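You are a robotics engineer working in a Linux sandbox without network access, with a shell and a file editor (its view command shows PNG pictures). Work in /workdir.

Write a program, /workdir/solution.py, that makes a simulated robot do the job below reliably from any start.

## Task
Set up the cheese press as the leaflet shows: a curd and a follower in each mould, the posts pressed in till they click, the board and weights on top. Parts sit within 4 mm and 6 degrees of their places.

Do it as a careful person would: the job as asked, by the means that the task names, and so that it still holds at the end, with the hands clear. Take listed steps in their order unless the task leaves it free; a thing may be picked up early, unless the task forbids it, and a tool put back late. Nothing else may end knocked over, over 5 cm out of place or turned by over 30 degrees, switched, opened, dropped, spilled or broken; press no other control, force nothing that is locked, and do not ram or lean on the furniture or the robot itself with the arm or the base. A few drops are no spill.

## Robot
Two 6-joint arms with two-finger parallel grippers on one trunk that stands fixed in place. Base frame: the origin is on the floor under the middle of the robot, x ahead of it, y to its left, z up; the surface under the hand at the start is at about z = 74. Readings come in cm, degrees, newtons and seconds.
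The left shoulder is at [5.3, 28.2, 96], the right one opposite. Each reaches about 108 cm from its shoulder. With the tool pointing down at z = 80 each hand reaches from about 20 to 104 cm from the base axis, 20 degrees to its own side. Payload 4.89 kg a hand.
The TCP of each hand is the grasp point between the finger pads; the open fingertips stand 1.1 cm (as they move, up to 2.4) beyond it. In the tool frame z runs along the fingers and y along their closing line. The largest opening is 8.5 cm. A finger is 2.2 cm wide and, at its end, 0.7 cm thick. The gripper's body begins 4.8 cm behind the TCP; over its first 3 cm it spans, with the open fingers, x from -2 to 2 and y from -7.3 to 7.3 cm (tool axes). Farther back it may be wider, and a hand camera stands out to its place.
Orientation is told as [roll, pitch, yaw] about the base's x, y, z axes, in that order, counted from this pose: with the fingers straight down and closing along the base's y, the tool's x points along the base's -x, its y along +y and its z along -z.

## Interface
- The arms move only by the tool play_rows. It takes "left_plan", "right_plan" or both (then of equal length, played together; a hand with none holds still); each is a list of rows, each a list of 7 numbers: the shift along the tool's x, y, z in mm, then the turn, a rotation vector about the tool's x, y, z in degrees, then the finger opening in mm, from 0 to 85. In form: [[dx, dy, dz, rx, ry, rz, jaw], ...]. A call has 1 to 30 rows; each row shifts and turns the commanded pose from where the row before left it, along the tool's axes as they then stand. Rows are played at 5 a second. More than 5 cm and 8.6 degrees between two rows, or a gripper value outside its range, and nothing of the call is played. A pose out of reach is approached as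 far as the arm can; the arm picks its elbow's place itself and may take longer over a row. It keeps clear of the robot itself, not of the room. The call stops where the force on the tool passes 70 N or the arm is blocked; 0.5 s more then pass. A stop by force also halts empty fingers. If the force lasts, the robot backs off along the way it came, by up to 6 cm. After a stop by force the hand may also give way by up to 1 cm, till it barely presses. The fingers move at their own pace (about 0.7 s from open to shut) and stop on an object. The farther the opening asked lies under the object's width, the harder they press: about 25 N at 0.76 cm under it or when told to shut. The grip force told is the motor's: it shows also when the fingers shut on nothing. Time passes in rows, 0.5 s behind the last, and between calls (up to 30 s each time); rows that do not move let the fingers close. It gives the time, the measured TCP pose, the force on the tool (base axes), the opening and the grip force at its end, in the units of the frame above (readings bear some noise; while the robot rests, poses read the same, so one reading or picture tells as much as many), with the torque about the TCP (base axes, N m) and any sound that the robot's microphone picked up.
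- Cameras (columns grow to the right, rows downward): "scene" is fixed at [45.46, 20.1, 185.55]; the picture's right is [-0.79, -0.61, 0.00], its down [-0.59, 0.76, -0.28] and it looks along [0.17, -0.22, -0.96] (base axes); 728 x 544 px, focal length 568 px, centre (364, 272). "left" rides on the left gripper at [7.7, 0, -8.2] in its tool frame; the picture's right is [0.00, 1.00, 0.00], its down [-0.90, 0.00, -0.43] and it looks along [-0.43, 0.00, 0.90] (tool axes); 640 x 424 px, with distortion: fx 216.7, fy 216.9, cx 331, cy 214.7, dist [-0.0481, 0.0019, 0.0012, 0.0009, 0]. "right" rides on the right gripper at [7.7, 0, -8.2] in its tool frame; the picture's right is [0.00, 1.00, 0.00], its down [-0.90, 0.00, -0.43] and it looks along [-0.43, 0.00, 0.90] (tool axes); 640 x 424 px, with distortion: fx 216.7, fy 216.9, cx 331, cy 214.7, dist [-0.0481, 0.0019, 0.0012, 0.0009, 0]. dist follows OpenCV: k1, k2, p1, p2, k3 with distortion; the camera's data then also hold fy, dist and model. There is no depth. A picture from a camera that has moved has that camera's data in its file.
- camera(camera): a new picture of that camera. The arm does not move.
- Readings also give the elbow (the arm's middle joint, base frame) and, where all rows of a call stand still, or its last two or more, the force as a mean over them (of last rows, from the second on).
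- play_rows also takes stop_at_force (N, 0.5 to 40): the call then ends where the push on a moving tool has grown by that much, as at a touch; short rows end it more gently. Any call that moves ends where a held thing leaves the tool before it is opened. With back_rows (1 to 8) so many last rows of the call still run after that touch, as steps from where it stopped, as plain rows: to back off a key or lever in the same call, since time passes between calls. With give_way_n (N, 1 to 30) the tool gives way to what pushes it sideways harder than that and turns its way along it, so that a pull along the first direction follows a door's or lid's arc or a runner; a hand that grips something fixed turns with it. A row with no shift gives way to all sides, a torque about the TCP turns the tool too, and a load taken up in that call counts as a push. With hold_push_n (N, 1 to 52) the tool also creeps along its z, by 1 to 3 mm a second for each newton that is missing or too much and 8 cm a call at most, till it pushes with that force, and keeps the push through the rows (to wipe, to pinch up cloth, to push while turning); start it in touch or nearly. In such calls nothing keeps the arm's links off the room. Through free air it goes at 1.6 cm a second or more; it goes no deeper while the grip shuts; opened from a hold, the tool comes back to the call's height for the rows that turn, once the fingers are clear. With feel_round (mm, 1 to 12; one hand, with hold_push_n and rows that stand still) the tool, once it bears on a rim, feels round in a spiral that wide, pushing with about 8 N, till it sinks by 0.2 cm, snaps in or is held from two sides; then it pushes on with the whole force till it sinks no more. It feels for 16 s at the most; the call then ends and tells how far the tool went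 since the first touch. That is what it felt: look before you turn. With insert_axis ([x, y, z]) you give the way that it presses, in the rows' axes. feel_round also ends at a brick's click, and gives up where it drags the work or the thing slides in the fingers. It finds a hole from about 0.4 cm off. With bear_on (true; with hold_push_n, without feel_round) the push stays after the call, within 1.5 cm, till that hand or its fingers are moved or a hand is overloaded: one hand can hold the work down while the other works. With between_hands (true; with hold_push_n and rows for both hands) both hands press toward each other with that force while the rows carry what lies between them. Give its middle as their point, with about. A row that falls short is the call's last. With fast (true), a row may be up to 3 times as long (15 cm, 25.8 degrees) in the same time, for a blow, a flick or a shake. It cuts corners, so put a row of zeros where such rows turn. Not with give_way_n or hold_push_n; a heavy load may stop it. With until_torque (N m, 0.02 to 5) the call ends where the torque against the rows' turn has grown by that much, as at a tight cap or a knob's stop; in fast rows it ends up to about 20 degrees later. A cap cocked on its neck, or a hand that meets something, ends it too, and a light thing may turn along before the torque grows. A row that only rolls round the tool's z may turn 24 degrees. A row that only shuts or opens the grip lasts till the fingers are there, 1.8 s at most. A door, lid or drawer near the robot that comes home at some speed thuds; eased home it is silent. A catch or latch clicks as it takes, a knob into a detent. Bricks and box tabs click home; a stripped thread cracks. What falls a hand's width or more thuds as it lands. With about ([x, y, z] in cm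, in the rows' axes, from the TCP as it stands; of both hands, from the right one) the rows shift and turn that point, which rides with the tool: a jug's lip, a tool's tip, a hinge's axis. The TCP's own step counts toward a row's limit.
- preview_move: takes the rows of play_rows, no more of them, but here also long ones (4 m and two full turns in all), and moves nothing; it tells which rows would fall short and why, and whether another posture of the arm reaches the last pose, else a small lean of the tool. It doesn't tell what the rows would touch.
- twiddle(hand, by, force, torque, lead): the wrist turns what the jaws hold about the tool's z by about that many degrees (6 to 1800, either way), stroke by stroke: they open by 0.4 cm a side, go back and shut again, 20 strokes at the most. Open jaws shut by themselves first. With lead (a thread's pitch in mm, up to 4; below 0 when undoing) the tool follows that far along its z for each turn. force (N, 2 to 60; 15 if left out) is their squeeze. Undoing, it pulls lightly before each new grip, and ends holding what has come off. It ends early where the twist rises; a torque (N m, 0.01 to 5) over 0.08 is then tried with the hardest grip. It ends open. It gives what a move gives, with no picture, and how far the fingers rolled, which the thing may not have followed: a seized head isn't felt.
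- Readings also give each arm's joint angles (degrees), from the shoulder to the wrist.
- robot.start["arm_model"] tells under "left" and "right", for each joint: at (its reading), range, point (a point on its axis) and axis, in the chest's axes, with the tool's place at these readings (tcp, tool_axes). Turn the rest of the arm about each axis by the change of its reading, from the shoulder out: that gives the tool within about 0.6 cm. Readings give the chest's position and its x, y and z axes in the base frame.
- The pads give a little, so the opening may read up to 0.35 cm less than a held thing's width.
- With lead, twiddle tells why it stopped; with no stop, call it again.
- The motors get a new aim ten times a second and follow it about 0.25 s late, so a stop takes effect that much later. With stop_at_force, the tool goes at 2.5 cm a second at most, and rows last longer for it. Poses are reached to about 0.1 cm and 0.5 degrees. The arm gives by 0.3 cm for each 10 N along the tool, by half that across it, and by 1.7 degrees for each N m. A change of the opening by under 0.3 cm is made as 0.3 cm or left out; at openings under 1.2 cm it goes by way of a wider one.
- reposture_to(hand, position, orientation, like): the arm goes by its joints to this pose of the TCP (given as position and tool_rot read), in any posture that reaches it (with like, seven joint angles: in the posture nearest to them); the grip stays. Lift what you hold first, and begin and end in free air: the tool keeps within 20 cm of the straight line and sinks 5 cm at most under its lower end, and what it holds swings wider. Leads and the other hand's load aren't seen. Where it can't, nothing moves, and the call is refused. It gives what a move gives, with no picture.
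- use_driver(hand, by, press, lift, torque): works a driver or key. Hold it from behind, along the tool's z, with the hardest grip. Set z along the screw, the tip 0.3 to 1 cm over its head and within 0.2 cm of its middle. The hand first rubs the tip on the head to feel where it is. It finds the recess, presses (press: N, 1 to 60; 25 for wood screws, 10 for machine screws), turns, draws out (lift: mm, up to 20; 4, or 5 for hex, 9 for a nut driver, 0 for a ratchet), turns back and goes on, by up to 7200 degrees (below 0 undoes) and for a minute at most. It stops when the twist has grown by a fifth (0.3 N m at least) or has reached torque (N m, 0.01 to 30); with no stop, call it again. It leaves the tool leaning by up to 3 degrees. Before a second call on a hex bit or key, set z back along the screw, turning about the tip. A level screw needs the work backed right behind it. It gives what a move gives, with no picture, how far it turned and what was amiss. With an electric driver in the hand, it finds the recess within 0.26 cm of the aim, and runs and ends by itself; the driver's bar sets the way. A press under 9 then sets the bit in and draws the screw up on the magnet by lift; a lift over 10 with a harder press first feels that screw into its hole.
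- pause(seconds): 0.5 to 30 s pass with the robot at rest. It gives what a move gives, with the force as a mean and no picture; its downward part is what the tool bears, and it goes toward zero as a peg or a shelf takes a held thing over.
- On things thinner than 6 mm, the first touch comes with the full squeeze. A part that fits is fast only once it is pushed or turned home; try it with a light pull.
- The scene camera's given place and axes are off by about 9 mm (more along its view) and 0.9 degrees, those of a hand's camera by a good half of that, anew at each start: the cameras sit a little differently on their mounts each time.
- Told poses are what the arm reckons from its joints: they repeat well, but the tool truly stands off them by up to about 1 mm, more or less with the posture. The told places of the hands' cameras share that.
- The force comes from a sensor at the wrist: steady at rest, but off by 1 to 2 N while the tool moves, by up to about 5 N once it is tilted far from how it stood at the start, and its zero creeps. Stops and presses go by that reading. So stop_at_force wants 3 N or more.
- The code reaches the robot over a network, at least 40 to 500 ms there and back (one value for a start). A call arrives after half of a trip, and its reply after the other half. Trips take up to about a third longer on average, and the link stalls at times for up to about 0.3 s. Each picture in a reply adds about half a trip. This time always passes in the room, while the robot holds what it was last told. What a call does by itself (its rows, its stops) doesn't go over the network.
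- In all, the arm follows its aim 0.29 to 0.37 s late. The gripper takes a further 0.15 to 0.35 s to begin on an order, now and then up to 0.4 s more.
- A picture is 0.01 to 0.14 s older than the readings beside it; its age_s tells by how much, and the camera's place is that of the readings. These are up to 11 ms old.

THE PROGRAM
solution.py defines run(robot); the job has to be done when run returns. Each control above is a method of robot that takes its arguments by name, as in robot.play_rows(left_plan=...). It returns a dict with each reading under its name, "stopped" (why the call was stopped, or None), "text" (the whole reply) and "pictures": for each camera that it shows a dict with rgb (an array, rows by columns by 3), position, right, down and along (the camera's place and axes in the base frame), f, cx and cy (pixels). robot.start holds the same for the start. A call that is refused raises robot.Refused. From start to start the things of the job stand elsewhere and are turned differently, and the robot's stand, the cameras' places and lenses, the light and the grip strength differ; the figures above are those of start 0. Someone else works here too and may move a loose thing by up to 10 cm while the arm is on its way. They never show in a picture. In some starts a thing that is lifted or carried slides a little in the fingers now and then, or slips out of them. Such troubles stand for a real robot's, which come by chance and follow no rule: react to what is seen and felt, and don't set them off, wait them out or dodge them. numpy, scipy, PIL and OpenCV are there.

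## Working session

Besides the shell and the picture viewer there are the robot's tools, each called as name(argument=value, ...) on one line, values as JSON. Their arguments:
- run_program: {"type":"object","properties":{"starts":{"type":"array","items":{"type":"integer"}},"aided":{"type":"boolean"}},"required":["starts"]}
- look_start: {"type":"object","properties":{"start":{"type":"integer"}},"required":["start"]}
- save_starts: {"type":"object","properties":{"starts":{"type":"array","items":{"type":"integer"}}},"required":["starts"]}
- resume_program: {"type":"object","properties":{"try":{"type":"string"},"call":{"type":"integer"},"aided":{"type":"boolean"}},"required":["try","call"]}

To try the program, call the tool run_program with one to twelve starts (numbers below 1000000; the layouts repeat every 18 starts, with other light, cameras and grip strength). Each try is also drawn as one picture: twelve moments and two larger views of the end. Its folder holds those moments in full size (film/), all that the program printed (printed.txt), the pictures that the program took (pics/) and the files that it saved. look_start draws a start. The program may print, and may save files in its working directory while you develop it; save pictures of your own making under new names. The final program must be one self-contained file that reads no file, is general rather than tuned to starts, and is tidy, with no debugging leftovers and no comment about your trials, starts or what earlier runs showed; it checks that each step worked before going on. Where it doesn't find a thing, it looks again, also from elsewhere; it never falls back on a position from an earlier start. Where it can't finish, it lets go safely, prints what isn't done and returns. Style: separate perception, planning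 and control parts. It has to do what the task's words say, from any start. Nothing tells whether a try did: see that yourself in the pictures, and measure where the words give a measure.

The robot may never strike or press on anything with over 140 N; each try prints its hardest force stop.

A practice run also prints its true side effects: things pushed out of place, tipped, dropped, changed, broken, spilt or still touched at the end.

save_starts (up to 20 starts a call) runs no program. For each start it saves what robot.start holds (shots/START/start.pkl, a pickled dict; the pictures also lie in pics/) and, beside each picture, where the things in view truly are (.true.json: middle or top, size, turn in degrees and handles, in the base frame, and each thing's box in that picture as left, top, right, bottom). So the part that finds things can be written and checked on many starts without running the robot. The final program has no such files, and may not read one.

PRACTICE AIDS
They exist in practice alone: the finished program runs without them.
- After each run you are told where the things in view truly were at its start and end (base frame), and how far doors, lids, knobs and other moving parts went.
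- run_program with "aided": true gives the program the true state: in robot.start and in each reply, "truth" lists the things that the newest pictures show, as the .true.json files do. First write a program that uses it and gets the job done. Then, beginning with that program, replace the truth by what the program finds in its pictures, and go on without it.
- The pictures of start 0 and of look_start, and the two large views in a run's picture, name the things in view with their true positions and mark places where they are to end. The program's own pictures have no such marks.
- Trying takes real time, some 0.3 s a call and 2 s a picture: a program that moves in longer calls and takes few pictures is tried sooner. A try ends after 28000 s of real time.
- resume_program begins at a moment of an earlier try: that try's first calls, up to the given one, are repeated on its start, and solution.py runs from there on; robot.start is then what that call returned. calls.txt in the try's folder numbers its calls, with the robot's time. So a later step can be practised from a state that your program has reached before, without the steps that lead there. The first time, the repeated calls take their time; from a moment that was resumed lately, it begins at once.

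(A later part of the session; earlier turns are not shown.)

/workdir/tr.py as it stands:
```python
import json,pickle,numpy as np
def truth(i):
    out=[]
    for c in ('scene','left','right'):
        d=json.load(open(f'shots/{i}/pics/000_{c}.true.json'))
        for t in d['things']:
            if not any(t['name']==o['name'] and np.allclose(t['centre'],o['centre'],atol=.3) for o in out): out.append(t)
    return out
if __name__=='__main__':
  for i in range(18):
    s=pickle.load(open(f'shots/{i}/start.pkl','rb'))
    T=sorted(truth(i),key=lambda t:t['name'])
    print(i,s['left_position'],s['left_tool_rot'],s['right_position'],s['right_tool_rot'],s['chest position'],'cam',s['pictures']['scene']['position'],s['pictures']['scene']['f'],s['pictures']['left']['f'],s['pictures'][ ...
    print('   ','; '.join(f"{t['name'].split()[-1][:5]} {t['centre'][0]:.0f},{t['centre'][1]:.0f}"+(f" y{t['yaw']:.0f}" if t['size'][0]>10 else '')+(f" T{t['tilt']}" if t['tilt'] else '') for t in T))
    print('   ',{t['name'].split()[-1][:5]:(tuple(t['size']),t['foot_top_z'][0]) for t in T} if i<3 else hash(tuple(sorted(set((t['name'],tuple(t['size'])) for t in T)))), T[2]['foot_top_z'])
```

```bash
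cd /workdir && cat src/c_planning.py src/d_control.py
```

```text
# =============================================================================
# Planning
# =============================================================================

class Arm:
    """What one arm can reach, and where its links then are."""

    def __init__(self, start, side):
        model = start["arm_model"][side]
        chest = frame(np.array(start["chest axes"]).T, start["chest position"])
        joints, tcp = apply(chest, model["point"]), apply(chest, model["tcp"])
        across = chest[:3, :3] @ model["axis"][1]
        self.side = side
        self.shoulder = joints[0]
        self.upper = norm(np.cross(joints[3] - joints[1], across))
        self.fore = norm(np.cross(joints[4] - joints[3], across))
        self.offset = abs((joints[5] - joints[0]) @ across) * -np.sign(self.shoulder[1])
        tool_axis = (tcp - joints[6]) / norm(tcp - joints[6])
        self.knuckle = norm(np.cross(joints[5] - tcp, tool_axis))
        self.tool_length = (tcp - joints[5]) @ tool_axis
        self.home = shift(32, 1.5 * self.shoulder[1], TABLE_Z + 32) @ TOOL_DOWN

    def bearing(self, point):
        way = point - self.shoulder
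        return np.degrees(np.arctan2(way[1], way[0])
                          - np.arcsin(np.clip(self.offset / norm(way[:2]), -1, 1)))

    def _wrist(self, tool):
        hand = tool[:3, 3] - self.tool_length * tool[:3, 2]
        across = turn(z=self.bearing(hand))[:3, 1]
        knuckle = np.cross(tool[:3, 2], across)
        knuckle /= norm(knuckle) + 1e-9
        inner = hand - self.knuckle * knuckle
        return hand, inner, inner - self.offset * across, knuckle, across

    def strain(self, tool):
        """Zero for an easy pose, growing towards the arm's limits, infinite beyond them."""
        _, _, wrist, knuckle, across = self._wrist(tool)
        span = norm(wrist - self.shoulder)
        slack = self.upper + self.fore - span
        roll = np.degrees(np.arccos(np.clip(-tool[:3, 0] @ knuckle, -1, 1)))
        if slack < 0.7 or span < 22 or roll > 168 or abs(tool[:3, 2] @ across) > 0.85:
            return np.inf
        return 2 * ramp(slack, 3, 0.7) + ramp(roll, 150, 168) + roll / 400

    def undersides(self, tool):
        """Points on the lower side of the wrist and the forearm."""
        hand, inner, wrist, _, across = self._wrist(tool)
        back = (self.shoulder - wrist) / norm(self.shoulder - wrist)
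        centres = [hand, inner, (inner + wrist) / 2, wrist, wrist + 8 * back, wrist + 16 * back]
        return (np.array(centres)[:, None] + LINK_BALL).reshape(-1, 3)

    def yaw(self, tool):
        """The tool's turn about the upright, counted the way the wrist can follow."""
        bearing = self.bearing(tool[:3, 3] - self.tool_length * tool[:3, 2])
        return bearing + wrap(heading(swing(tool[:3, 2], -UP) @ tool) - bearing)


LINK_BALL = np.vstack([circle(6, -1, count=12), circle(4.2, -4.8, count=8), [[0, 0, -6]]])


def tool_pose(position, yaw, axis=-UP):
    return shift(*position) @ swing(-UP, axis / norm(axis)) @ turn(z=yaw) @ TOOL_DOWN


def surface_points(solids, spacing):
    """Points spread over the surfaces of convex pieces, their corners among them."""
    corners, points = np.vstack([s[::4] if len(s) > 30 else s for s in solids]), []
    for solid in solids:
        for triangle in solid[ConvexHull(solid).simplices]:
            count = int(norm(triangle - np.roll(triangle, 1, 0)).max() / spacing * 1.5) + 1
            mix = np.array([(a, b, count - a - b)
                            for a in range(count + 1) for b in range(count + 1 - a)])
            points.append(mix @ triangle / count)
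    points = np.vstack(points)
    return np.vstack([corners, points[np.unique(points // spacing, axis=0, return_index=True)[1]]])


@lru_cache(maxsize=None)
def shape_points(shape):
    return surface_points(shape.solids, 1.5)


@lru_cache(maxsize=None)
def hand_points(width):
    """Points on the fingers, and on the rest of the hand, in the tool frame."""
    solids = gripper_solids(width)
    return surface_points(solids[:2], 0.6), surface_points(solids[2:] + [CAMERA_BODY], 1.4)


class Terrain:
    """The height of everything on the table, as maps with ever wider margins.

    doubt is how far the things may stand from where they are thought to be.
    """
    CELL, LOW, SIZE = 0.2, np.array([10.0, -100.0]), (1000, 700)
    MARGINS = (0.2, 0.6, 1.4, 2.4)

    def __init__(self, things, doubt=0.0):
        height = np.full(self.SIZE, TABLE_Z, np.float32)
        for thing in things:
            for solid, faces in zip(thing.shape.solids, thing.shape.faces):
                cells = (apply(thing.pose, solid)[:, :2] - self.LOW) / self.CELL
                mask = cv2.fillConvexPoly(np.zeros(self.SIZE, np.uint8),
                                          cv2.convexHull((cells * 8).astype(np.int32)), 1, shift=3)
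                planes = faces @ inverse(thing.pose)
                planes = planes[planes[:, 2] > 0.2]
                spots = np.c_[columns, rows] * self.CELL + self.LOW
                top = (-(spots @ planes[:, :2].T + planes[:, 3]) / planes[:, 2]).min(axis=1)
                height[rows, columns] = np.maximum(height[rows, columns], top)
        height = cv2.dilate(height, np.ones((2 * round(doubt / self.CELL) + 1,) * 2))
        sizes = [2 * round(margin / self.CELL) + 1 for margin in self.MARGINS]
        self.maps = [cv2.dilate(height, cv2.getStructuringElement(cv2.MORPH_ELLIPSE, (n, n)))
                     for n in sizes]

    def overlap(self, points, margin):
        """How far points must rise to be clear of everything, with the margin of that rank."""
        cells = np.rint((points[:, :2] - self.LOW) / self.CELL).astype(int)
        cells = np.clip(cells, 0, np.array(self.SIZE[::-1]) - 1)
        return (self.maps[margin][cells[:, 1], cells[:, 0]] - points[:, 2]).max()


def pose_cost(arm, terrain, tool, width):
    """How awkward it is to come down to this pose from above; infinite if it can't be done."""
    cost = arm.strain(tool) + arm.strain(shift(z=4) @ tool)
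    if cost == np.inf or tool[2, 2] > -0.45 or terrain.overlap(arm.undersides(tool), 3) > -1:
        return np.inf
    fingers, body = (apply(tool, points) for points in hand_points(width))
    for margin, penalty in enumerate((np.inf, 3.0, 1.0)):
        if (terrain.overlap(fingers, margin) > -0.1
                or terrain.overlap(body, margin + 1) > -0.3 * (margin + 1)):
            return cost + penalty
    return cost


HEADROOM = 2.5
LOWEST_FLIGHT = TABLE_Z + 7.5       # clears any loose part, wherever it may have been moved


def lift_needed(arm, terrain, tool, points):
    """How far a pose must be raised to move about freely with these points of the tool frame."""
    points = np.vstack([apply(tool, points), arm.undersides(tool)])
    return max(0.0, terrain.overlap(points, 3) + HEADROOM, LOWEST_FLIGHT - points[:, 2].min())


def plan_path(arm, terrain, start, goal, width, load=None):
    """Up from one pose and across to above another, over all that stands between.

    load is a Thing with its pose in the tool frame. Gives two lists of poses, or None.
    """
    points = list(hand_points(width))
    if load is not None:
        points.append(apply(load.pose, shape_points(load.shape)))
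    points = np.vstack(points)
    way, yaws = goal[:3, 3] - start[:3, 3], (arm.yaw(start), arm.yaw(goal))
    aside = np.cross(UP, way) / (norm(way[:2]) + 1e-9)
    for bend in (0, 6, -6, 12, -12, 20, -20):
        count = 3 + int(max(norm(way) + 2 * abs(bend), abs(yaws[1] - yaws[0]) / 4,
                            20 * norm(goal[:3, 2] - start[:3, 2])) / 1.5)
        shares = np.linspace(0, 1, count)
        poses = [tool_pose(start[:3, 3] + s * way + bend * np.sin(np.pi * s) * aside,
                           yaws[0] + s * (yaws[1] - yaws[0]),
                           start[:3, 2] + s * (goal[:3, 2] - start[:3, 2])) for s in shares]
        lifts = [lift_needed(arm, terrain, pose, points) for pose in poses]
        poses = [shift(z=lift) @ pose for lift, pose in zip(arch(shares, lifts), poses)]
        if all(arm.strain(pose) < np.inf for pose in poses[0 if lifts[0] else 1:]):
            return [[start, poses[0]], poses]
    return None


def arch(xs, ys):
    """The lowest curve without dips that passes over all the points."""
    kept = []
    for point in zip(xs, ys):
        while len(kept) > 1 and np.interp(kept[-1][0], *zip(kept[-2], point)) >= kept[-1][1]:
            kept.pop()
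        kept.append(point)
    return np.interp(xs, *zip(*kept))


@dataclass(frozen=True)
class Grip:
    """A way to hold a part. The fingertips end at the point, in the part's frame."""
    point: tuple
    width: float
    approach: float         # the opening on the way to the part
    release: float          # the opening to let go with
    squeeze: float = 0.0    # the opening asked for while holding
    spins: tuple = tuple(range(0, 360, 15))
    cost: float = 0.0

    def tool(self, spin, pitch):
        """The tool's pose in the part's frame, leaning by pitch about the closing line."""
        corner = 1.1 * (np.cos(np.radians(pitch)) + abs(np.sin(np.radians(pitch))))
        return (shift(*self.point) @ shift(z=corner) @ turn(z=spin) @ turn(y=pitch) @ TOOL_DOWN
                @ shift(z=1.1 - fingertip(self.width)))


GRIPS = {
    PAN: [Grip((0, PAN_WALL_Y, 0.8), 0.28, 1.6, 1.3, spins=(0, 180)),
          Grip((0, -6.5, 0.25), 2.8, 5.0, 3.8, spins=(90, 270), cost=3)],
    MOULD: [Grip((0, 0, 4.2), 6.0, 7.8, 6.9, squeeze=5.4)],
    CURD: [Grip((0, 0, 2.1), 4.9, 7.5, 5.8, squeeze=4.4)],
    FOLLOWER: [Grip((0, 0, 2.8), 2.6, 5.5, 3.8)],
    POST: [Grip((0, 0, 12.8), 1.6, 3.4, 3.0), Grip((0, 0, 9.5), 1.6, 3.4, 3.0, cost=1),
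           Grip((0, 0, 6.0), 1.6, 3.4, 3.0, cost=1)],
    BOARD: [Grip((0, 0, BOARD_TOP + 0.3), 1.3, 3.2, 2.6)],
    WEIGHT: [Grip((0, 0, 0.6), 5.5, 7.5, 6.5)],
}
PITCHES = (0, 10, 20, 30, 38, 45, 53, 60, 75, 90, 105, 120, 135, 150)


@dataclass
class Transfer:
    """How one arm takes a thing and brings it to a goal."""
    cost: float
    arm: Arm
    thing: Thing
    grip: Grip
    pick: np.ndarray
    place: np.ndarray

    @property
    def load(self):
        return Thing(self.thing.shape, inverse(self.pick) @ self.thing.pose)


def with_level_side(thing):
    """A round thing's pose, spun about its axis so that its y axis is level."""
    if thing.shape.period or tilt(thing.pose) < 1:
        return thing.pose
    return thing.pose @ turn(z=np.degrees(np.arctan2(thing.pose[2, 1], thing.pose[2, 0])))


def raised_clear(terrain, tool, width, most):
    """The pose, lifted by at most so much to get the fingertips off what is under them."""
    lift = terrain.overlap(apply(tool, hand_points(width)[0]), 0) + 0.2
    return shift(z=np.clip(lift, 0, most)) @ tool


def holds(arm, terrain, thing, grip, pitch, opening, leeway=0.0):
    """The cost, spin and tool pose of each way to hold the thing with this grip and pitch.

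    leeway is how far the fingers may stay above their place where something is in their way.
    """
    lying, pose = 30 < tilt(thing.pose) < 150, with_level_side(thing)
    for spin in grip.spins:
        local = grip.tool(spin, pitch)
        tool = pose @ local
        if abs(tool[2, 1]) > (0.1 if lying and not thing.shape.period else 0.6):
            continue
        tool = raised_clear(terrain, tool, grip.width, 1.0 if lying else leeway)
        cost = pose_cost(arm, terrain, tool, opening) + 3 * abs(tool[2, 1])
        if cost < np.inf and thing.shape.distance(
                apply(local, hand_points(grip.width)[1])).min() > 0.05:
            yield cost, spin, tool


def plan_transfer(tools, thing, goal, terrain):
    """The easiest way to bring a thing to a goal in one go, or None.

    tools gives the present pose of each arm that may do it.
    """
    shape, best = thing.shape, None
    for lean in PITCHES:
        lean_cost = lean / 12 if tilt(thing.pose) < 30 else 0.0
        if lean > 65 + tilt(goal) or (best is not None and best.cost < lean_cost):
            break
        options = []
        for arm, grip, pitch in product(tools, GRIPS[shape], {lean, -lean}):
            picks = list(holds(arm, terrain, thing, grip, pitch, grip.approach))
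            places = picks and list(holds(arm, terrain, Thing(shape, goal), grip, pitch,
                                          grip.release, leeway=5.0 * (shape is CURD)))
            yaw, yaws = arm.yaw(tools[arm]), [arm.yaw(tool) for _, _, tool in places]
            for pick_cost, pick_spin, pick in picks:
                pick_yaw = arm.yaw(pick)
                for (place_cost, spin, place), place_yaw in zip(places, yaws):
                    if not shape.period or (spin - pick_spin) % shape.period == 0:
                        turning = (abs(pick_yaw - yaw) + abs(place_yaw - pick_yaw)) / 300
                        leaning = lean_cost or 6 * (1 + max(pick[2, 2], place[2, 2]))
                        cost = leaning + grip.cost + pick_cost + place_cost + turning
                        options.append(Transfer(cost, arm, thing, grip, pick, place))
        for option in sorted(options, key=lambda option: option.cost)[:6]:
            if best is not None and best.cost < option.cost:
                break
            if plan_path(option.arm, terrain, option.pick, option.place, option.grip.width,
                         option.load):
                best = option
                break
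    return best


def plan_relay(tools, thing, goal, terrain, spots):
    """The best of the spots at which to set a thing down and take it anew, or None."""
    options = []
    for spot in sorted(spots, key=lambda spot: norm(spot[:2, 3] - (55, 0)))[:60]:
        onward = plan_transfer(tools, Thing(thing.shape, spot), goal, terrain)
        first = onward and plan_transfer(tools, thing, spot, terrain)
        if first:
            options.append((first.cost + onward.cost, spot))
        if len(options) == 8:
            break
    return min(options, key=lambda option: option[0])[1] if options else None


def plan_press(tools, post, others):
    """The arm and the pose with which shut fingertips rest on top of a post, or None."""
    terrain, top = Terrain(others), apply(post.pose, POST.height * UP)
    options = []
    for arm, spin, lean, sign in product(tools, range(0, 360, 15), PITCHES, (1, -1)):
        corner = 1.0 * sign * (lean > 0)
        tool = (shift(*top) @ turn(z=spin) @ turn(y=sign * lean) @ TOOL_DOWN
                @ shift(corner, 0, -fingertip(0)))
        cost = (pose_cost(arm, terrain, shift(z=0.5) @ tool, 0.0) + lean / 8
                + abs(arm.yaw(tool) - arm.yaw(tools[arm])) / 300
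                + norm(tool[:3, 3] - tools[arm][:3, 3]) / 100)
        options.append((cost, arm, tool))
    cost, arm, tool = min(options, key=lambda option: option[0])
    return (arm, tool) if cost < np.inf else None


def plan_look(arm, terrain, target, height, yaw=0.0, lean=0.0):
    """A pose from which the hand's camera sees the target from about that height above it.

    yaw is counted from the arm's bearing, and the tool leans outwards by lean.
    """
    bearing = arm.bearing(target)
    outward, ahead = turn(z=bearing)[:3, 0], turn(z=bearing + yaw)[:3, 0]
    attitude = tool_pose((0, 0, 0), bearing + yaw, np.tan(np.radians(lean)) * outward - UP)
    for back in range(0, 40, 2):
        eye = target + height * (UP - 0.1 * ahead) - (back + height * lean / 80) * outward
        tool = shift(*(eye - apply(attitude, CAMERA_EYE))) @ attitude
        tool = shift(z=lift_needed(arm, terrain, tool, np.vstack(hand_points(8.5)))) @ tool
        if arm.strain(tool) < 1.8:
            return tool
    return None


# =============================================================================
# Control
# =============================================================================

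class Trouble(Exception):
    """A step did not go as planned."""


def between(start, end, share):
    position = start[:3, 3] + share * (end[:3, 3] - start[:3, 3])
    return frame((start @ turn(*share * rotation_vector(inverse(start) @ end)))[:3, :3], position)


def paced(poses, pace):
    """Poses along a path, one for each row, that start and end gently."""
    steps = [inverse(a) @ b for a, b in zip(poses, poses[1:])]
    run = np.cumsum([0] + [max(norm(step[:3, 3]) / pace, norm(rotation_vector(step)) / 7.5, 1e-6)
                           for step in steps])
    count = 1 if run[-1] < 0.3 else int(np.ceil(run[-1] + 2))
    speeds = np.minimum(np.minimum(np.arange(count), np.arange(count)[::-1]) + 0.5, 2)
    marks = np.interp(np.cumsum(speeds) / speeds.sum() * run[-1], run, np.arange(len(poses)))
    indices = np.minimum(marks.astype(int), len(steps) - 1)
    return [between(poses[i], poses[i + 1], mark - i) for i, mark in zip(indices, marks)]


class Camera:
    def __init__(self, robot, name):
        self.robot, self.name, self.mount = robot, name, np.eye(4)
        self.first = View(robot.start["pictures"][name], self.mount)

    def look(self):
        picture = self.robot.camera(camera=self.name)["pictures"][self.name]
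        return View(picture, self.mount, self.first.green)


class Hand:
    """Moves one arm and keeps its latest readings."""

    def __init__(self, robot, side):
        self.robot, self.side = robot, side
        self.arm = Arm(robot.start, side)
        self.camera = Camera(robot, side)
        self.load = None        # what it holds, with the pose in the tool frame
        self.clicked = False
        self._read(robot.start)
        self.opening = min(self.width, 8.5)
        self._camera_to_tool = inverse(self.camera.first.told) @ self.pose

    def _read(self, reply):
        axes = Rotation.from_euler("xyz", reply[f"{self.side}_tool_rot"], degrees=True).as_matrix()
        self.pose = frame(axes, reply[f"{self.side}_position"]) @ TOOL_DOWN
        self.width = reply[f"{self.side}_gripper_width"]
        self.squeeze = reply[f"{self.side}_grasp_force"]
        self.clicked |= any(word in str(reply.get("heard", "")) for word in ("snap", "click"))
        if self.width < 0.12 or (self.squeeze < 0.4 and self.width < self.opening + 0.1):
            self.load = None

    def _play(self, poses, **options):
        """Plays one row for each pose; gives the reason why that was stopped, or None."""
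        steps = [inverse(a) @ b for a, b in zip([self.pose] + poses, poses)]
        rows = [[*map(float, 10 * step[:3, 3]), *map(float, rotation_vector(step)),
                 10.0 * self.opening] for step in steps]
        for first in range(0, len(rows), 30):
            plan = {f"{self.side}_plan": rows[first:first + 30]}
            try:
                reply = self.robot.play_rows(**plan, **options)
            except self.robot.Refused as refusal:
                raise Trouble(f"a move was refused: {refusal}") from refusal
            self._read(reply)
            if reply["stopped"]:
                return reply["stopped"]
        return None

    def follow(self, legs, pace=4.5):
        poses = [pose for leg in legs if not np.allclose(leg[0], leg[-1], atol=0.002)
                 for pose in paced(leg, pace)]
        stopped = self._play(poses + poses[-1:])
        if stopped:
            raise Trouble(f"a move was {stopped}")

    def move_to(self, pose, pace=2.0):
        self.follow([[self.pose, pose]], pace)

    def rise(self, height, pace=2.0):
        self.move_to(shift(z=height) @ self.pose, pace)

    def adjust(self, pose, point):
        """Brings a point of the tool frame to its place at that pose; tells if it was close.

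        A slight turn is left out, since the arm turns less exactly than it shifts.
        """
        error = apply(pose, point) - apply(self.pose, point)
        slight = norm(rotation_vector(inverse(self.pose) @ pose)) < 0.45
        self.move_to(shift(*error) @ self.pose if slight else pose)
        return slight and norm(error[:2]) < 0.2

    def feel_down(self, height, force, step=0.3):
        """Sinks slowly to a height; tells whether something stopped the tool on the way."""
        depth = self.pose[2, 3] - height
        depths = np.linspace(0, depth, 2 + int(abs(depth) / step))[1:]
        stopped = self._play([shift(z=-d) @ self.pose for d in depths], stop_at_force=force)
        if stopped and "force" not in stopped:
            raise Trouble(f"a move was {stopped}")
        return bool(stopped)

    def sink_to(self, height):
        """Lowers the tool till it bears, letting guides lead it; tells if that is at the height."""
        for _ in range(5):
            before = self.pose[2, 3]
            self.feel_down(height - 0.3, 6)
            if self.pose[2, 3] < height + 0.3 or self.pose[2, 3] > before - 0.06:
                break
        return self.pose[2, 3] < height + 0.3

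    def rub(self, radius):
        """Goes once round a small circle while bearing down lightly."""
        ring = [shift(*point) @ self.pose for point in circle(radius, 0, count=16)]
        self._play([self.pose] + ring + ring[:2] + [self.pose],
                   hold_push_n=5, insert_axis=[*map(float, -self.pose[2, :3])])

    def press(self, force):
        """From a touch, pushes straight down with this force by loading the arm's spring."""
        touch, axis = self.pose, self.pose[:3, 2]
        give = -0.015 * force * (UP + axis[2] * axis)
        ramp_up = [shift(*share * give) @ touch for share in np.linspace(0, 1, 9)]
        self._play(ramp_up + ramp_up[-1:] * 2 + ramp_up[::-2])

    def open_to(self, opening):
        self.opening, self.load = float(opening), None
        self._play([self.pose] * 2)

    def grasp(self, thing, grip):
        """Shuts the fingers on a thing; tells whether they have it."""
        self.open_to(grip.squeeze)
        if self.squeeze > 0.6 and max(grip.width - 0.8, 0.14) < self.width < grip.width + 0.35:
            self.load = Thing(thing.shape, inverse(self.pose) @ thing.pose)
        return self.load is not None

    def look(self):
        view = self.camera.look()
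        view.tool = self.pose = view.told @ self._camera_to_tool
        view.gripper = [Thing(gripper_shape(round(self.width, 1)), view.tool)]
        return view
```

```bash
cd /workdir && cat src/e_job.py; cat dev/z_debug.py; cat lg; cat dev/sub.py; cat dev/P.py
```

```text
# =============================================================================
# The job
# =============================================================================

CALIBRATION_LOOKS = [(26, 0, 0), (17, 80, 0), (17, 0, 30), (17, -80, 0), (15, 0, -10)]
TOUR = [(0.15, 0.3), (0.15, 0.8), (0.38, 0.8), (0.38, 0.3),
        (0.62, 0.3), (0.62, 0.8), (0.85, 0.8), (0.85, 0.3)]
NUDGES = [np.zeros((1, 3)), np.zeros((1, 3)), circle(0.15, 0, count=6), circle(0.32, 0, count=10)]
ATTEMPTS = 7


class Job:
    def __init__(self, robot):
        self.overhead = Camera(robot, "scene")
        self.hands = {hand.arm: hand for hand in (Hand(robot, "left"), Hand(robot, "right"))}
        self.bench = None
        self.doubt = 2.5        # how far off the map may be; 0 once the cameras are calibrated
        self.done = []          # the seats that are finished

    # ---- moving about ----

    def terrain(self):
        return Terrain(self.bench.things if self.bench else [], self.doubt)

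    def tools(self):
        return {arm: hand.pose for arm, hand in self.hands.items()}

    def travel(self, hand, goal, opening=None):
        """Brings a hand over everything to the goal, or as near above it as there is room."""
        for other in self.hands.values():
            if other is not hand and goal is not hand.arm.home:
                self.park(other)
        width = round(max(hand.width, opening or 0), 1)
        path = plan_path(hand.arm, self.terrain(), hand.pose, goal, width, hand.load)
        if path is None:
            raise Trouble(f"there is no free way for the {hand.side} arm")
        if opening is not None and opening != hand.opening:
            hand.follow([path.pop(0)])
            hand.open_to(opening)
        hand.follow(path, pace=3.0 if hand.load else 4.5)

    def park(self, hand):
        if norm(hand.pose[:3, 3] - hand.arm.home[:3, 3]) > 3:
            self.travel(hand, hand.arm.home)

    def look_at(self, hand, target, *how):
        pose = plan_look(hand.arm, self.terrain(), target, *how)
        if pose is None:
            return None
        self.travel(hand, pose, opening=8.5)
        return hand.look()

    # ---- finding things ----

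    def overview(self):
        for hand in self.hands.values():
            self.park(hand)
        return self.overhead.look()

    def look_around(self):
        """Views of the whole table through the hands' cameras."""
        low, high = self.bench.table.min(0), self.bench.table.max(0)
        for across, ahead in TOUR:
            target = np.append(low + (high - low) * (ahead, across), TABLE_Z)
            hand = min(self.hands.values(), key=lambda hand: norm(hand.arm.shoulder - target))
            view = self.look_at(hand, target, 40 if self.doubt else 33)
            if view is not None:
                yield view

    def survey(self):
        """Brings the map up to date from above, then has the hands look for what is missing."""
        view = self.overview()
        if self.bench is None or not self.bench.seats:
            self.bench = Bench(view)
            if self.bench.missing():
                for view in self.look_around():
                    self.bench.add_standing(view)
        else:
            self.bench.drop_gone(view)
            self.bench.follow_base(view)
            if self.bench.missing():
                self.bench.add_strays([view, *self.look_around()])

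    def calibrate(self, hand):
        """Works out how a hand's camera and the overhead one sit, from views of the base."""
        base = self.bench.base.thing
        if base is None:
            raise Trouble("the base is nowhere to be seen")
        views = [self.look_at(hand, base.middle, *how) for how in CALIBRATION_LOOKS]
        views = [view for view in views if view is not None]
        found = views and search(views[0], BASE, self.bench.table, [], around=base.middle)
        if not found:
            raise Trouble("the base is not where it was seen")
        nearest = min(found, key=lambda thing: norm(thing.middle - base.middle))
        change = aligned(BASE.period, base.pose, nearest.pose) @ inverse(base.pose)
        things = [Thing(thing.shape, change @ thing.pose) for thing in self.bench.things]
        marks = [thing for shape in (BASE, BOARD) for thing in things if thing.shape is shape]
        others = [thing for thing in things if thing not in marks]
        mount, marks, agreement = fit_mount(views, marks, others, ON_TABLE, WIDEST)
        if min(agreement) < 0.55:
            raise Trouble("the views of the base do not agree")
        hand.camera.mount = mount

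        overview = self.overview()
        overview.pose = change @ overview.pose
        mount, _, agreement = fit_mount([overview], marks, others, FIXED, WIDE)
        if min(agreement) < 0.55:
            raise Trouble("the view from above does not agree with the close ones")
        self.overhead.mount, self.doubt = mount, 0.0
        self.survey()
        return gap_to_front(views, marks[0])

    # ---- the steps for one part ----

    def choose(self, seat):
        """The easiest part for a seat, and where it goes next: there, or to a better place."""
        parts = self.bench.loose(seat.shape)
        if not parts:
            raise Trouble(f"no {seat.shape.name} is to be seen")
        terrains = [Terrain(without(part, self.bench.things)) for part in parts]
        plans = [plan_transfer(self.tools(), part, seat.pose, terrain)
                 for part, terrain in zip(parts, terrains)]
        if any(plans):
            return min(filter(None, plans), key=lambda plan: plan.cost), seat
        view = self.overview()
        for part, terrain in zip(parts, terrains):
            spots = self.bench.free_spots(view, part)
            spot = plan_relay(self.tools(), part, seat.pose, terrain, spots)
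            if spot is not None:
                return plan_transfer(self.tools(), part, spot, terrain), Seat(seat.shape, spot)
        raise Trouble(f"no {seat.shape.name} can be brought to its place")

    def observe(self, hand, thing):
        """Looks at a loose thing from close by; tells how far it is from where it was thought."""
        view, before = hand.look(), thing.middle
        found = locate(view, thing, self.bench.things)
        if found.match < 0.45:
            self.bench.things.remove(thing)
            raise Trouble(f"the {thing.shape.name} is not where it was seen")
        thing.pose = found.pose
        for gone in self.bench.drop_gone(view):
            raise Trouble(f"a {gone.shape.name} has left its place")
        return norm(thing.middle - before)

    def pick(self, plan, seat):
        """Takes the plan's thing, following it if it is moved; gives the plan as carried out."""
        thing, name = plan.thing, plan.thing.shape.name
        for _ in range(4):
            hand = self.hands[plan.arm]
            self.travel(hand, plan.pick, plan.grip.approach)
            self.observe(hand, thing)
            terrain = Terrain(without(thing, self.bench.things))
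            plan = plan_transfer({plan.arm: hand.pose}, thing, seat.pose, terrain)
            if plan is None:
                break
            hold = inverse(thing.pose) @ plan.pick
            self.travel(hand, plan.pick, plan.grip.approach)
            blocked = hand.feel_down(plan.pick[2, 3], 5, step=0.5)
            if self.observe(hand, thing) > 0.4:
                continue
            if blocked and hand.pose[2, 3] > plan.pick[2, 3] + 0.4:
                break
            spun = aligned(thing.shape.period, hand.pose @ inverse(hold), thing.pose)
            hand.adjust(spun @ hold, np.zeros(3))
            if not hand.grasp(thing, plan.grip):
                hand.open_to(plan.grip.approach)
                break
            self.bench.things.remove(thing)
            thing.pose = spun
            return replace(plan, pick=hand.pose)
        raise Trouble(f"the {name} could not be taken")

    def aim(self, hand, seat):
        """The tool's pose that puts the load in the seat, from a picture that shows both."""
        if hand.load is None:
            raise Trouble(f"the {seat.shape.name} has slipped out of the fingers")
        view = hand.look()
        pads = shift(z=fingertip(hand.width) - 0.9)
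        hand.load = locate_held(view, hand.load, pads, self.bench.things)
        if hand.load.match < 0.35:
            raise Trouble(f"the {seat.shape.name} has shifted in the fingers")
        held = Thing(seat.shape, view.tool @ hand.load.pose)
        if seat.support is not None and not self.bench.refit(view, seat, [held]):
            raise Trouble("the press is not where it was")
        return aligned(seat.shape.period, held.pose, seat.pose) @ inverse(hand.load.pose)

    def line_up(self, hand, seat):
        """Brings the load just over its guides; gives the tool's pose for the seated load."""
        for _ in range(5):
            goal = self.aim(hand, seat)
            hover = goal[2, 3] + seat.entry + 0.5
            high = hand.pose[2, 3] > hover + 0.4
            above = shift(z=max(hand.pose[2, 3], hover) - goal[2, 3]) @ goal
            if hand.adjust(above, hand.load.pose[:3, 3]) and not high:
                break
            if high and hand.feel_down(hover, 6, step=0.5):
                hand.rise(1)
        return goal

    def insert(self, hand, grip, seat, nudges):
        """Lowers the load into the seat, trying each nudge aside; tells whether it went in."""
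        goal = self.line_up(hand, seat)
        start, height = hand.pose, goal[2, 3]
        if seat.shape is CURD:      # the fingers don't fit into a mould, so it slides the rest
            height = raised_clear(self.terrain(), goal, grip.width, 6.0)[2, 3]
        for nudge in nudges:
            hand.move_to(shift(*nudge) @ start)
            if seat.shape is CURD:
                inside = not hand.feel_down(height, 4) or hand.pose[2, 3] < height + 0.6
            else:
                inside = hand.sink_to(height)
            if seat.shape is PAN and seat.support:      # on a rail it just swivels in the fingers
                hand.rub(0.25)
                inside = hand.sink_to(height)
            if inside:
                return True
            hand.rise(start[2, 3] - hand.pose[2, 3])
        return False

    def put(self, plan, seat):
        """Carries the load to the seat and lets go of it there."""
        hand, load = self.hands[plan.arm], plan.load
        hand.rise(2, pace=0.6)
        seated = aligned(seat.shape.period, plan.place @ load.pose, seat.pose)
        self.travel(hand, shift(z=seat.entry + 1.5) @ seated @ inverse(load.pose))
        if not any(self.insert(hand, plan.grip, seat, nudges) for nudges in NUDGES):
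            raise Trouble(f"the {seat.shape.name} does not go into its place")
        hand.open_to(plan.grip.release)

    def check(self, hand, seat):
        """Lifts the hand off a part that it has set down, and looks whether that sits right."""
        others, thing = list(self.bench.things), Thing(seat.shape, seat.pose)
        self.bench.things.append(thing)
        self.travel(hand, hand.pose)
        view = hand.look()
        if seat.support is not None:
            self.bench.refit(view, seat, [thing])
        found, right = seat.inspect(view, others)
        self.bench.things = others + [found] if found else others
        if not right:
            raise Trouble(f"the {seat.shape.name} does not sit right")
        seat.thing = found

    def press_home(self, post):
        """Presses a post down with shut fingertips till it clicks."""
        plan = plan_press(self.tools(), post, self.bench.things)
        if plan is None:
            raise Trouble("the top of a post is out of reach")
        hand, top = self.hands[plan[0]], plan[1]
        self.travel(hand, top, opening=0.0)
        hand.clicked = False
        for force in (50, 60):
            if hand.feel_down(top[2, 3] - 0.6, 5) and not hand.clicked:
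                hand.press(force)
            hand.rise(1)
            if hand.clicked:
                return
        raise Trouble("a post did not click")

    def fill(self, seat):
        """Brings a part to the seat, by way of a place on the table if need be."""
        clicked = False
        for _ in range(3):
            if seat.thing is not None:
                break
            plan, target = self.choose(seat)
            plan = self.pick(plan, target)
            hand = self.hands[plan.arm]
            hand.clicked = False
            try:
                self.put(plan, target)
            finally:
                if hand.load is not None:
                    origin = Seat(seat.shape, plan.thing.pose, TENON)
                    self.put(replace(plan, place=plan.pick), origin)
                    self.bench.things.append(plan.thing)
            clicked = hand.clicked
            self.check(hand, target)
        if seat.thing is None:
            raise Trouble(f"the {seat.shape.name} cannot be brought to its place")
        if seat.shape is POST and not clicked:
            self.press_home(seat.thing)
        self.done.append(seat)

    # ---- the whole ----

    def let_go(self):
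        """Sets down whatever the hands still hold, and lifts them clear."""
        for hand in self.hands.values():
            if hand.load is not None:
                hand.feel_down(TABLE_Z + 2, 5)
                hand.open_to(min(hand.width + 1.5, 8.5))
            if hand.pose[2, 3] < hand.arm.home[2, 3] - 6:
                hand.rise(5)

    def insist(self, step, *arguments):
        """Runs a step; after any trouble it takes a fresh look at the table and tries again."""
        for attempt in range(ATTEMPTS):
            try:
                if attempt:
                    self.let_go()
                    self.survey()
                return step(*arguments)
            except Trouble as trouble:
                print(f"Trouble: {trouble}.")
        raise Trouble("a step failed too often")

    def build(self):
        self.insist(self.survey)
        for hand in self.hands.values():
            base_pose = self.insist(self.calibrate, hand)
        self.bench.base.thing.pose = base_pose
        self.bench.seats = press_seats(self.bench.base)
        for seat in self.bench.seats:
            self.insist(self.fill, seat)

    def withdraw(self):
        self.let_go()
        for hand in self.hands.values():
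            self.park(hand)

    def report(self):
        seats = self.bench.seats if self.bench else []
        left = [seat.shape.name for seat in seats if seat not in self.done]
        if seats and not left:
            return "The cheese press is set up."
        return f"Not done: {', '.join(left) or 'any part of the press'}."


def run(robot):
    job = Job(robot)
    for stage in (job.build, job.withdraw):
        try:
            stage()
        except Trouble as trouble:
            print(f"Stopped: {trouble}.")
    print(job.report())


# ---------------------------------------------------------------- development only
import pickle as _pk, traceback as _tb, sys as _sys, time as _time
np.set_printoptions(precision=2, suppress=True, linewidth=200)
_SH={'cheese press base':BASE,'drip pan':PAN,'cheese mould':MOULD,'curd round':CURD,'follower':FOLLOWER,'pressing board':BOARD,'iron weight':WEIGHT,'press post':POST}
_REC=[];_LOG=[];_TRUTH=[[]]
def _log(*a):
    _LOG.append(f'[{len(_REC)-1}] '+' '.join(str(x) for x in a))
class _Robot:
    def __init__(s,r):
        s.r=r;s.start=r.start;s.Refused=r.Refused;s.keep('start',{},r.start)
    def keep(s,name,k,rep):
        d=dict(rep);d['pictures']={c:{a:b for a,b in p.items() if a!='rgb'} for c,p in rep.get('pictures',{}).items()}
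        _REC.append((name,k,d))
        if name=='camera':_TRUTH[0]=rep.get('truth') or []
    def __getattr__(s,name):
        def f(**k):
            rep=getattr(s.r,name)(**k);s.keep(name,k,rep)
            if name=='play_rows':
                side='left' if 'left_plan' in k else 'right';rows=k[side+'_plan']
                who=[fr.name for fr in _tb.extract_stack()[-6:-2]]
                _log('   ',side[0],'/'.join(who[-3:]),len(rows),'t',rep['t'],rep[side+'_position'],rep[side+'_tool_rot'],'F',rep[side+'_contact_force'],'w',rep[side+'_gripper_width'],rep[side+'_grasp_force'],'STOP '+rep['stopped'][:110] if rep['stopped'] else '',*[l for l in rep['text'].split('\n') if 'heard' in l])
            return rep
        return f
def _err(t,pose=None):
    if t is None: return 'None'
    pose=t.pose if pose is None else pose
    c=apply(pose,t.shape.middle+([0,-2.3,0] if t.shape is PAN else [0,0,.3] if t.shape is BASE else 0))
    s=f'{t.shape.name} m{t.match:.2f} at {c} h{heading(pose):.1f} t{tilt(pose):.1f}'
    T=[x for x in _TRUTH[0] if _SH.get(x['name']) is t.shape]
    if T:
        x=min(T,key=lambda x:norm(c-x['centre']));s+=f" ERR {c-x['centre']} tilt {x['tilt']}"+(f" dyaw {wrap(heading(pose)-x['yaw'],360 if t.shape is not BOARD else 180):.1f}" if t.shape.period else '')
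    return s
def _wrap(name,show):
    old=globals()[name]
    def new(*a,**k):
        r=old(*a,**k);caller=_sys._getframe(1).f_code.co_name
        m=show(caller,r,*a)
        if m:_log(name,'<',caller,m)
        return r
    globals()[name]=new
_wrap('fit',lambda c,r,*a:None if c in('search','fitted','<genexpr>','<listcomp>','locate') else _err(r))
_wrap('locate',lambda c,r,*a:_err(r))
_wrap('locate_held',lambda c,r,v,l,*a:_err(r,v.tool@r.pose)+f' shift {r.pose[:3,3]-l.pose[:3,3]} rot {rotation_vector(r.pose@inverse(l.pose))}')
_wrap('search',lambda c,r,v,sh,*a:sh.name+': '+' | '.join(_err(t) for t in r[:4] if t.match>.2))
_wrap('fit_mount',lambda c,r,*a:f'{r[0][:3,3]} {rotation_vector(r[0])} agree {np.array(r[2])} '+' | '.join(_err(t) for t in r[1][:2]))
_wrap('plan_transfer',lambda c,r,*a:None if c in('<genexpr>','<listcomp>') else r and f'{r.arm.side} cost {r.cost:.1f} lean {180-tilt(r.pick):.0f} {180-tilt(r.place):.0f} yaw {r.arm.yaw(r.pick):.0f} {r.arm.yaw(r.place):.0f} grip {r.grip.width}')
_wrap('looks_empty',lambda c,r,*a:str(r))
_run=run;_print=print
def print(*a):
    _log('PRINT',*a);_print(f'[{len(_REC)-1}]',*[str(x)[:130] if str(x).startswith('Trouble') else x for x in a])
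def run(robot,save=True):
    r=_Robot(robot);t0=_time.process_time()
    try:_run(r)
    except Exception:
        print(_tb.format_exc()[-700:])
        if save:
            for c in('scene','left','right'):r.camera(camera=c)
    _print('calls',len(_REC),'pics',sum(x[0]=='camera' for x in _REC),'cpu',round(_time.process_time()-t0),'snaps',sum('snap' in x[2].get('text','') for x in _REC))
    if save:
        open('log.txt','w').write('\n'.join(_LOG)+'\n');_pk.dump(_REC,open('rec.pkl','wb'))
#!/bin/bash
# lg RUN from to [grep -v pattern]
sed 's/  */ /g; s/\[ /[/g; s/ \]/]/g; s/stopped in row \([0-9]*\) ([a-z]* hand): the force on the tool changed.*asked[^h]*/force/; s/\/follow//; s/, /,/g' /workdir/runs/$1/log.txt | awk -F'[][]' -v a=$2 -v b=$3 '$2>=a && $2<=b' | grep -v "fit < locate\|${4:-XXXX}" | cut -c1-${W:-170}
def sub(p,*pairs):
    s=open(p).read()
    for a,b in pairs:
        assert a in s,a
        s=s.replace(a,b)
    open(p,'w').write(s)
def cut(p,a,b,new):
    s=open(p).read();i=s.index(a);j=s.index(b,i) if b else len(s);open(p,'w').write(s[:i]+new+s[j:])
import sys,glob,pickle,time,json
sys.path[:0]=['.']
exec(''.join(open(f).read() for f in sorted(glob.glob('/workdir/src/[a-y]_*.py'))))
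from PIL import Image
np.set_printoptions(precision=2,suppress=True,linewidth=200)
SH={'cheese press base':BASE,'drip pan':PAN,'cheese mould':MOULD,'curd round':CURD,'follower':FOLLOWER,'pressing board':BOARD,'iron weight':WEIGHT,'press post':POST}
def tthing(t):
    sh=SH[t['name']];T=shift(*t['centre'])@turn(z=t['yaw'])@shift(z=-t['size'][2]/2)
    return Thing(sh,T@shift(0,2.3,0) if sh is PAN else T)
def overlay(view,things,others=(),scale=2,crop=None,hull=True):
    im=cv2.resize(np.clip(view.rgb,0,255).astype('u1'),None,fx=scale,fy=scale,interpolation=cv2.INTER_CUBIC)
    P=lambda p:tuple(int(round(x)) for x in np.clip((p+.5)*scale-.5,-9999,9999))
    for t in things:
        pts,n,w,top=model_edges(view,t.shape,t.pose);W=apply(t.pose,pts);w=w*view.sees(W,in_line([view],t,others));px=view.project(W)
        off,st=find_edges(view,t.shape,px,n,top,2)
        for p,a,o,s in zip(px,w,off,st):
            if a>0: cv2.circle(im,P(p),1 if scale>2 else 0,(0,255,0) if s>.3 and abs(o)<1 else (255,0,0),-1)
    for g in view.gripper if hull else []:
        for s in g.shape.solids:
            s=np.vstack([s[i]*(1-f)+s[j]*f for i in range(0,len(s),max(1,len(s)//20)) for j in range(0,i,max(1,len(s)//20)) for f in np.linspace(0,1,9)])
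            px=view.project(apply(g.pose,s));px=px[view.holds(px,-80)]
            if len(px)>2:cv2.polylines(im,[cv2.convexHull((px*scale).astype('i4'))],True,(255,0,255))
    if crop is not None:
        c=P(np.array(crop[:2]));r=int(crop[2]*scale);im=cv2.warpAffine(im,np.float32([[1,0,r-c[0]],[0,1,r-c[1]]]),(2*r,2*r))
    return im
def sheet(ims,n,out='/workdir/pics/a.png'):
    ims=list(ims)
    while len(ims)%n:ims.append(ims[0]*0)
    Image.fromarray(np.vstack([np.hstack(ims[i:i+n]) for i in range(0,len(ims),n)])).save(out)
def load_run(d):
    d=d if '/' in d else glob.glob(f'/workdir/runs/{d}')[0]
    rec=pickle.load(open(d+'/rec.pkl','rb'));files=sorted(glob.glob(d+'/pics/*.png'),key=lambda f:int(f.split('/')[-1].split('_')[0]))
    class Pic(dict):
        def __missing__(s,k): return np.array(Image.open(s['file']).convert('RGB'))
    js=[(f,json.load(open(f[:-3]+'json'))) for f in files]
    for name,k,rep in rec:
        for c,p in list(rep['pictures'].items()):
            m=[i for i,(f,j) in enumerate(js) if f.endswith(c+'.png') and np.allclose(j['position'],p['position'],atol=.011)]
            if m: rep['pictures'][c]=Pic(p,file=js.pop(m[0])[0])
    return rec
def rpose(rep,side): return frame(Rotation.from_euler('xyz',rep[side+'_tool_rot'],degrees=True).as_matrix(),rep[side+'_position'])@TOOL_DOWN
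def get_view(rec,i,mount=np.eye(4)):
    c=rec[i][1]['camera'];st=rec[0][2];first=View(st['pictures'][c],np.eye(4));v=View(rec[i][2]['pictures'][c],mount,first.green);v.side=c;v.truth=rec[i][2].get('truth')
    if c!='scene':
        v.tool=v.told@inverse(first.told)@rpose(st,c);w=[r[2][c+'_gripper_width'] for r in rec[:i] if c+'_gripper_width' in r[2]][-1];v.gripper=[Thing(gripper_shape(round(w,1)),v.tool)]
    return v
import re
def mounts(run):
    L=[l for l in open(f'/workdir/runs/{run}/log.txt') if 'fit_mount <' in l];rec=pickle.load(open(f'/workdir/runs/{run}/rec.pkl','rb'));M={'scene':np.eye(4)}
    for l in L:
        g=re.findall(r'\[([^\]]*)\]',l);side=rec[int(g[0])][1]['camera'] if len(g[3].split())>1 else 'scene'
        M[side]=small_move([*map(float,g[1].split()),*map(float,g[2].split())])
    return M
def rectify(v,pose,z,half,res):
    xs,ys=np.arange(-half[0],half[0],res),np.arange(half[1],-half[1],-res)
    im=sample(v.rgb,v.project(apply(pose,np.stack(np.meshgrid(xs,ys,[z]),-1)[:,:,0]))).astype('u1')
    return im,lambda x,y:(int(round((x+half[0])/res)),int(round((half[1]-y)/res)))
```

```bash
cd /workdir && ls runs dev && cat dev/t16.py dev/t14.py dev/t3.py && du -sh runs && df -h . | tail -1
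```

```text
dev:
P.py
ba.py
c7.npy
col.py
geo.py
lib0.py
lib1.py
moves.py
ov.py
pic.py
show.py
sub.py
t1.py
t10.py
t11.py
t12.py
t13.py
t14.py
t15.py
t16.py
t2.py
t3.py
t4.py
t5.py
t6.py
t7.py
t8.py
t9.py
x1.py
z_debug.py

runs:
002_start0
003_start7
004_start0
004_start7
005_start1
005_start2
005_start3
005_start4
005_start5
005_start6
005_start7
005_start8
006_start4
007_start1
007_start14
007_start6
007_start7
exec(open('dev/P.py').read())
rec=load_run('007_start6');M=mounts('007_start6');cams=[i for i,r in enumerate(rec) if r[0]=='camera' and 317<i<338];print(cams)
views=[get_view(rec,i,M[rec[i][1]['camera']]) for i in cams];v=views[0]
b=Bench(get_view(rec,3,M['scene']));fix=[t for t in b.things if t.shape in(RACK,LEAFLET)]
tt=[t for t in v.truth if t['name'] in SH];T=[tthing(t) for t in tt];ims=[]
for k in range(len(T)):
    if T[k].shape is BASE:continue
    known=fix+[x for j,x in enumerate(T) if j!=k and tt[j]['tilt']<5];t0=time.time();f=find_stray(views,T[k].shape,b.table,known)
    print(tt[k]['name'],tt[k]['centre'],tt[k]['tilt'],f and (f.middle,round(tilt(f.pose)),round(f.match,2)),round(time.time()-t0))
exec(open('dev/P.py').read())
# slide estimation: true pose known, pretend that it was thought 0 / 1.1 higher
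import collections
R=collections.defaultdict(list);ims=[]
for run in sys.argv[1:]:
    rec=load_run(run);M=mounts(run)
    for l in open(f'runs/{run}/log.txt'):
        if 'locate_held <' not in l:continue
        i=int(l[1:l.index(']')]);v=get_view(rec,i,M[rec[i][1]['camera']]);name=re.search(r'aim (.*?) m\d',l)[1]
        tt=[t for t in v.truth if t['name'] in SH];T=[tthing(t) for t in tt]
        c=[k for k,t in enumerate(T) if t.shape.name==name and norm(t.middle-v.tool[:3,3])<10]
        if not c:continue
        k=min(c,key=lambda k:norm((T[k].middle-v.tool[:3,3])[:2]));t=T.pop(k)
        if tt[k]['tilt']>1:continue
        pads=shift(z=fingertip([r[2][v.side+'_gripper_width'] for r in rec[:i] if v.side+'_gripper_width' in r[2]][-1])-.9)
        for d in(0,1.1):
            f=locate_held(v,Thing(t.shape,inverse(v.tool)@shift(z=d)@t.pose),pads,T);e=(v.tool@f.pose-t.pose)[:3,3]
            R[name,d].append((norm(e[:2]),abs(e[2]),f.match))
            if abs(e[2])>.3:
                print(run,i,name,d,e,'%.2f'%f.match);ims.append(overlay(v,[t],T,scale=2.4,crop=[330,255,80],hull=False))
for k,x in R.items():x=np.array(x);print(k,len(x),'xy %.2f %.2f z %.2f %.2f m %.2f %.2f'%(x[:,0].mean(),x[:,0].max(),x[:,1].mean(),x[:,1].max(),x[:,2].mean(),x[:,2].min()))
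if ims:sheet(ims[:8],4)
exec(open('dev/P.py').read())
from tr import truth
for i in map(int,sys.argv[1:]):
    s=pickle.load(open(f'shots/{i}/start.pkl','rb'));T=[tthing(t) for t in truth(i)]
    t0=time.time();v=View(s['pictures']['scene'],np.eye(4));tab=find_table(v);T.append(find_leaflet(v,tab))
    po=[t for t in T if t.shape is POST];c=np.mean([p.pose[:3,3] for p in po],0);T.append(Thing(RACK,shift(*c[:2],74)@turn(z=heading(po[0].pose))))
    arms=[Arm(s,x) for x in('left','right')];tools={a:a.home for a in arms}
    B=[t for t in T if t.shape is BASE][0].pose;done=[];line=''
    socks=sorted(SOCKETS,key=lambda h:-norm(apply(B,[*h,0])-arms[0].shoulder))
    for sh,goals in ((PAN,[shift(z=3)]),(MOULD,[shift(x,0,3.4) for x in RINGS]),(CURD,[shift(x,0,3.8) for x in RINGS]),(FOLLOWER,[shift(x,0,7.8) for x in RINGS]),(POST,[shift(*h,1.5) for h in socks]),(BOARD,[shift(z=13.6)]),(WEIGHT,[shift(x,0,15) for x in PEGS])):
        line+=' '+sh.name[:4]
        for g in goals:
            ps=[p for p in (plan_transfer(tools,t,B@g,T) for t in T if t.shape is sh and t not in done) if p]
            if not ps: line+=' NONE';t=[t for t in T if t.shape is sh and t not in done][0]
            else: p=min(ps,key=lambda p:p.cost);t=p.thing;line+=f" {p.arm.side[0]}{180-tilt(p.place):.0f}{'s' if p.grip.cost else ''}/{p.cost:.0f}"
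            t.pose=B@g;done.append(t)
            if sh is POST: a,tl=plan_press(tools,t,T);line+=f'({a.side[0]}{180-tilt(tl):.0f})'
    print(i,line,round(time.time()-t0))
532M	runs
/dev/vda        252G  2.1G   80G   3% /
```

```bash
cd /workdir && sed -i 's/plan_transfer(tools,t,B@g,T)/plan_transfer(tools,t,B@g,Terrain(without(t,T)))/' dev/t3.py && (OMP_NUM_THREADS=1 timeout 560 python dev/t3.py 0 1 2 3 4 5 6 7 8 > /tmp/a.txt 2>&1 & OMP_NUM_THREADS=1 timeout 560 python dev/t3.py 9 10 11 12 13 14 15 16 17 > /tmp/b.txt 2>&1; wait; cat /tmp/a.txt /tmp/b.txt)
```

```text
0  drip r0s/3 moul r0/0 r0/0 curd r0/0 r0/0 foll r0/0 r0/0 post r10/2(r0) l10/1(r0) l0/1(l0) l0/0(l0) boar r0/0 weig r0/0 l0/1 r0/1 10
1  drip r0/1 moul r0/0 l0/0 curd r0/0 r0/0 foll r0/0 r0/0 post l10/1(r0) l0/1(r0) l0/1(l0) l0/0(l0) boar l0/0 weig r0/0 r0/1 l0/1 12
2  drip r0/1 moul r0/0 r0/1 curd r0/0 r0/0 foll r0/0 r0/0 post r0/1(r0) r0/0(r0) l0/1(l0) l0/0(r0) boar r0/0 weig l0/0 l0/1 l0/1 8
3  drip r0/2 moul r0/0 r0/0 curd r0/0 r0/0 foll r0/0 r0/0 post l10/1(r0) l0/1(r0) l0/1(l0) l0/0(l0) boar l0/0 weig l0/0 r0/1 l0/1 7
4  drip r0/3 moul r0/0 l10/1 curd r0/0 r0/0 foll r0/0 r0/0 post l0/1(r0) l0/1(l0) l0/1(r0) l0/0(l0) boar l0/1 weig l0/0 l0/0 l0/2 7
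5  drip r0/1 moul r0/0 l0/0 curd r0/0 r0/0 foll r0/0 r0/0 post l0/1(l0) l0/1(l0) l0/1(l0) l0/0(l0) boar l0/1 weig l0/0 l0/0 l0/0 8
6  drip r10s/4 moul r10/1 r20/2 curd r10/1 r0/0 foll r10/1 r0/0 post l20/2(r0) l10/1(l0) l10/1(r0) l10/1(l0) boar l0/0 weig l0/0 l0/1 r0/1 9
7  drip r0s/4 moul r0/0 r0/0 curd r0/0 r0/0 foll r0/0 r0/0 post l0/1(r0) l0/0(l0) l0/1(r0) l0/0(l0) boar l0/1 weig l0/0 l0/0 l0/0 7
8  drip r0/1 moul r0/0 r0/0 curd r0/0 r0/0 foll r0/0 r0/0 post l0/1(r0) l0/1(l0) l0/1(r0) l0/0(l0) boar l0/0 weig r0/0 r0/1 l0/1 7
9  drip r0/1 moul l0/0 r0/0 curd r0/0 r0/0 foll r0/0 r0/0 post l0/1(r0) l0/1(l0) l0/1(r0) l0/0(l0) boar l0/0 weig r0/0 l0/1 l0/1 8
10  drip r0/1 moul r0/0 r0/0 curd r0/0 l0/0 foll r0/0 r0/0 post l20/2(r0) l10/1(r0) l0/1(l0) l0/1(l0) boar l0/0 weig r0/0 r0/1 l0/1 9
11  drip r0/1 moul r0/0 r0/0 curd r0/0 r0/0 foll r0/0 r0/0 post r10/1(r0) r20/2(r0) l10/1(r0) l0/0(r0) boar r0/0 weig r0/0 r0/1 l0/1 13
12  drip r0/2 moul l0/0 r0/0 curd r0/0 r0/0 foll r0/0 r0/0 post l10/1(r10) l10/1(l10) l0/1(l0) l0/0(l0) boar l0/1 weig l0/0 l0/0 l0/0 10
13  drip r0/1 moul r0/0 l0/0 curd r0/0 r0/0 foll r0/0 r0/0 post r10/2(r0) l0/1(r0) l0/0(l0) l0/0(l0) boar l0/0 weig r0/0 l0/1 r10/2 8
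14  drip NONE moul r10/1 r10/1 curd r10/1 r10/1 foll r10/1 r10/1 post r38/3(r20) r45/4(r0) l30/3(r30) l10/1(r10) boar r10/1 weig r10/1 r20/3 r10/3 15
15  drip r0s/5 moul r0/0 r20/2 curd r0/0 r20/2 foll r0/0 r20/2 post l30/3(l30) l20/2(l20) l10/1(r0) l10/1(l0) boar l0/1 weig l0/0 r0/0 l20/2 10
16  drip r0/1 moul r0/0 r0/0 curd l0/0 r0/0 foll r0/0 r0/0 post l10/1(r0) l0/1(r0) l0/1(l0) l0/0(l0) boar l0/0 weig r0/0 l0/1 l0/1 7
17  drip r0/1 moul r0/0 r0/0 curd r0/0 r0/0 foll r0/0 r0/0 post r10/1(r0) r10/1(r0) l0/1(r0) l0/0(r0) boar l0/0 weig l0/0 l0/1 r0/1 9
```

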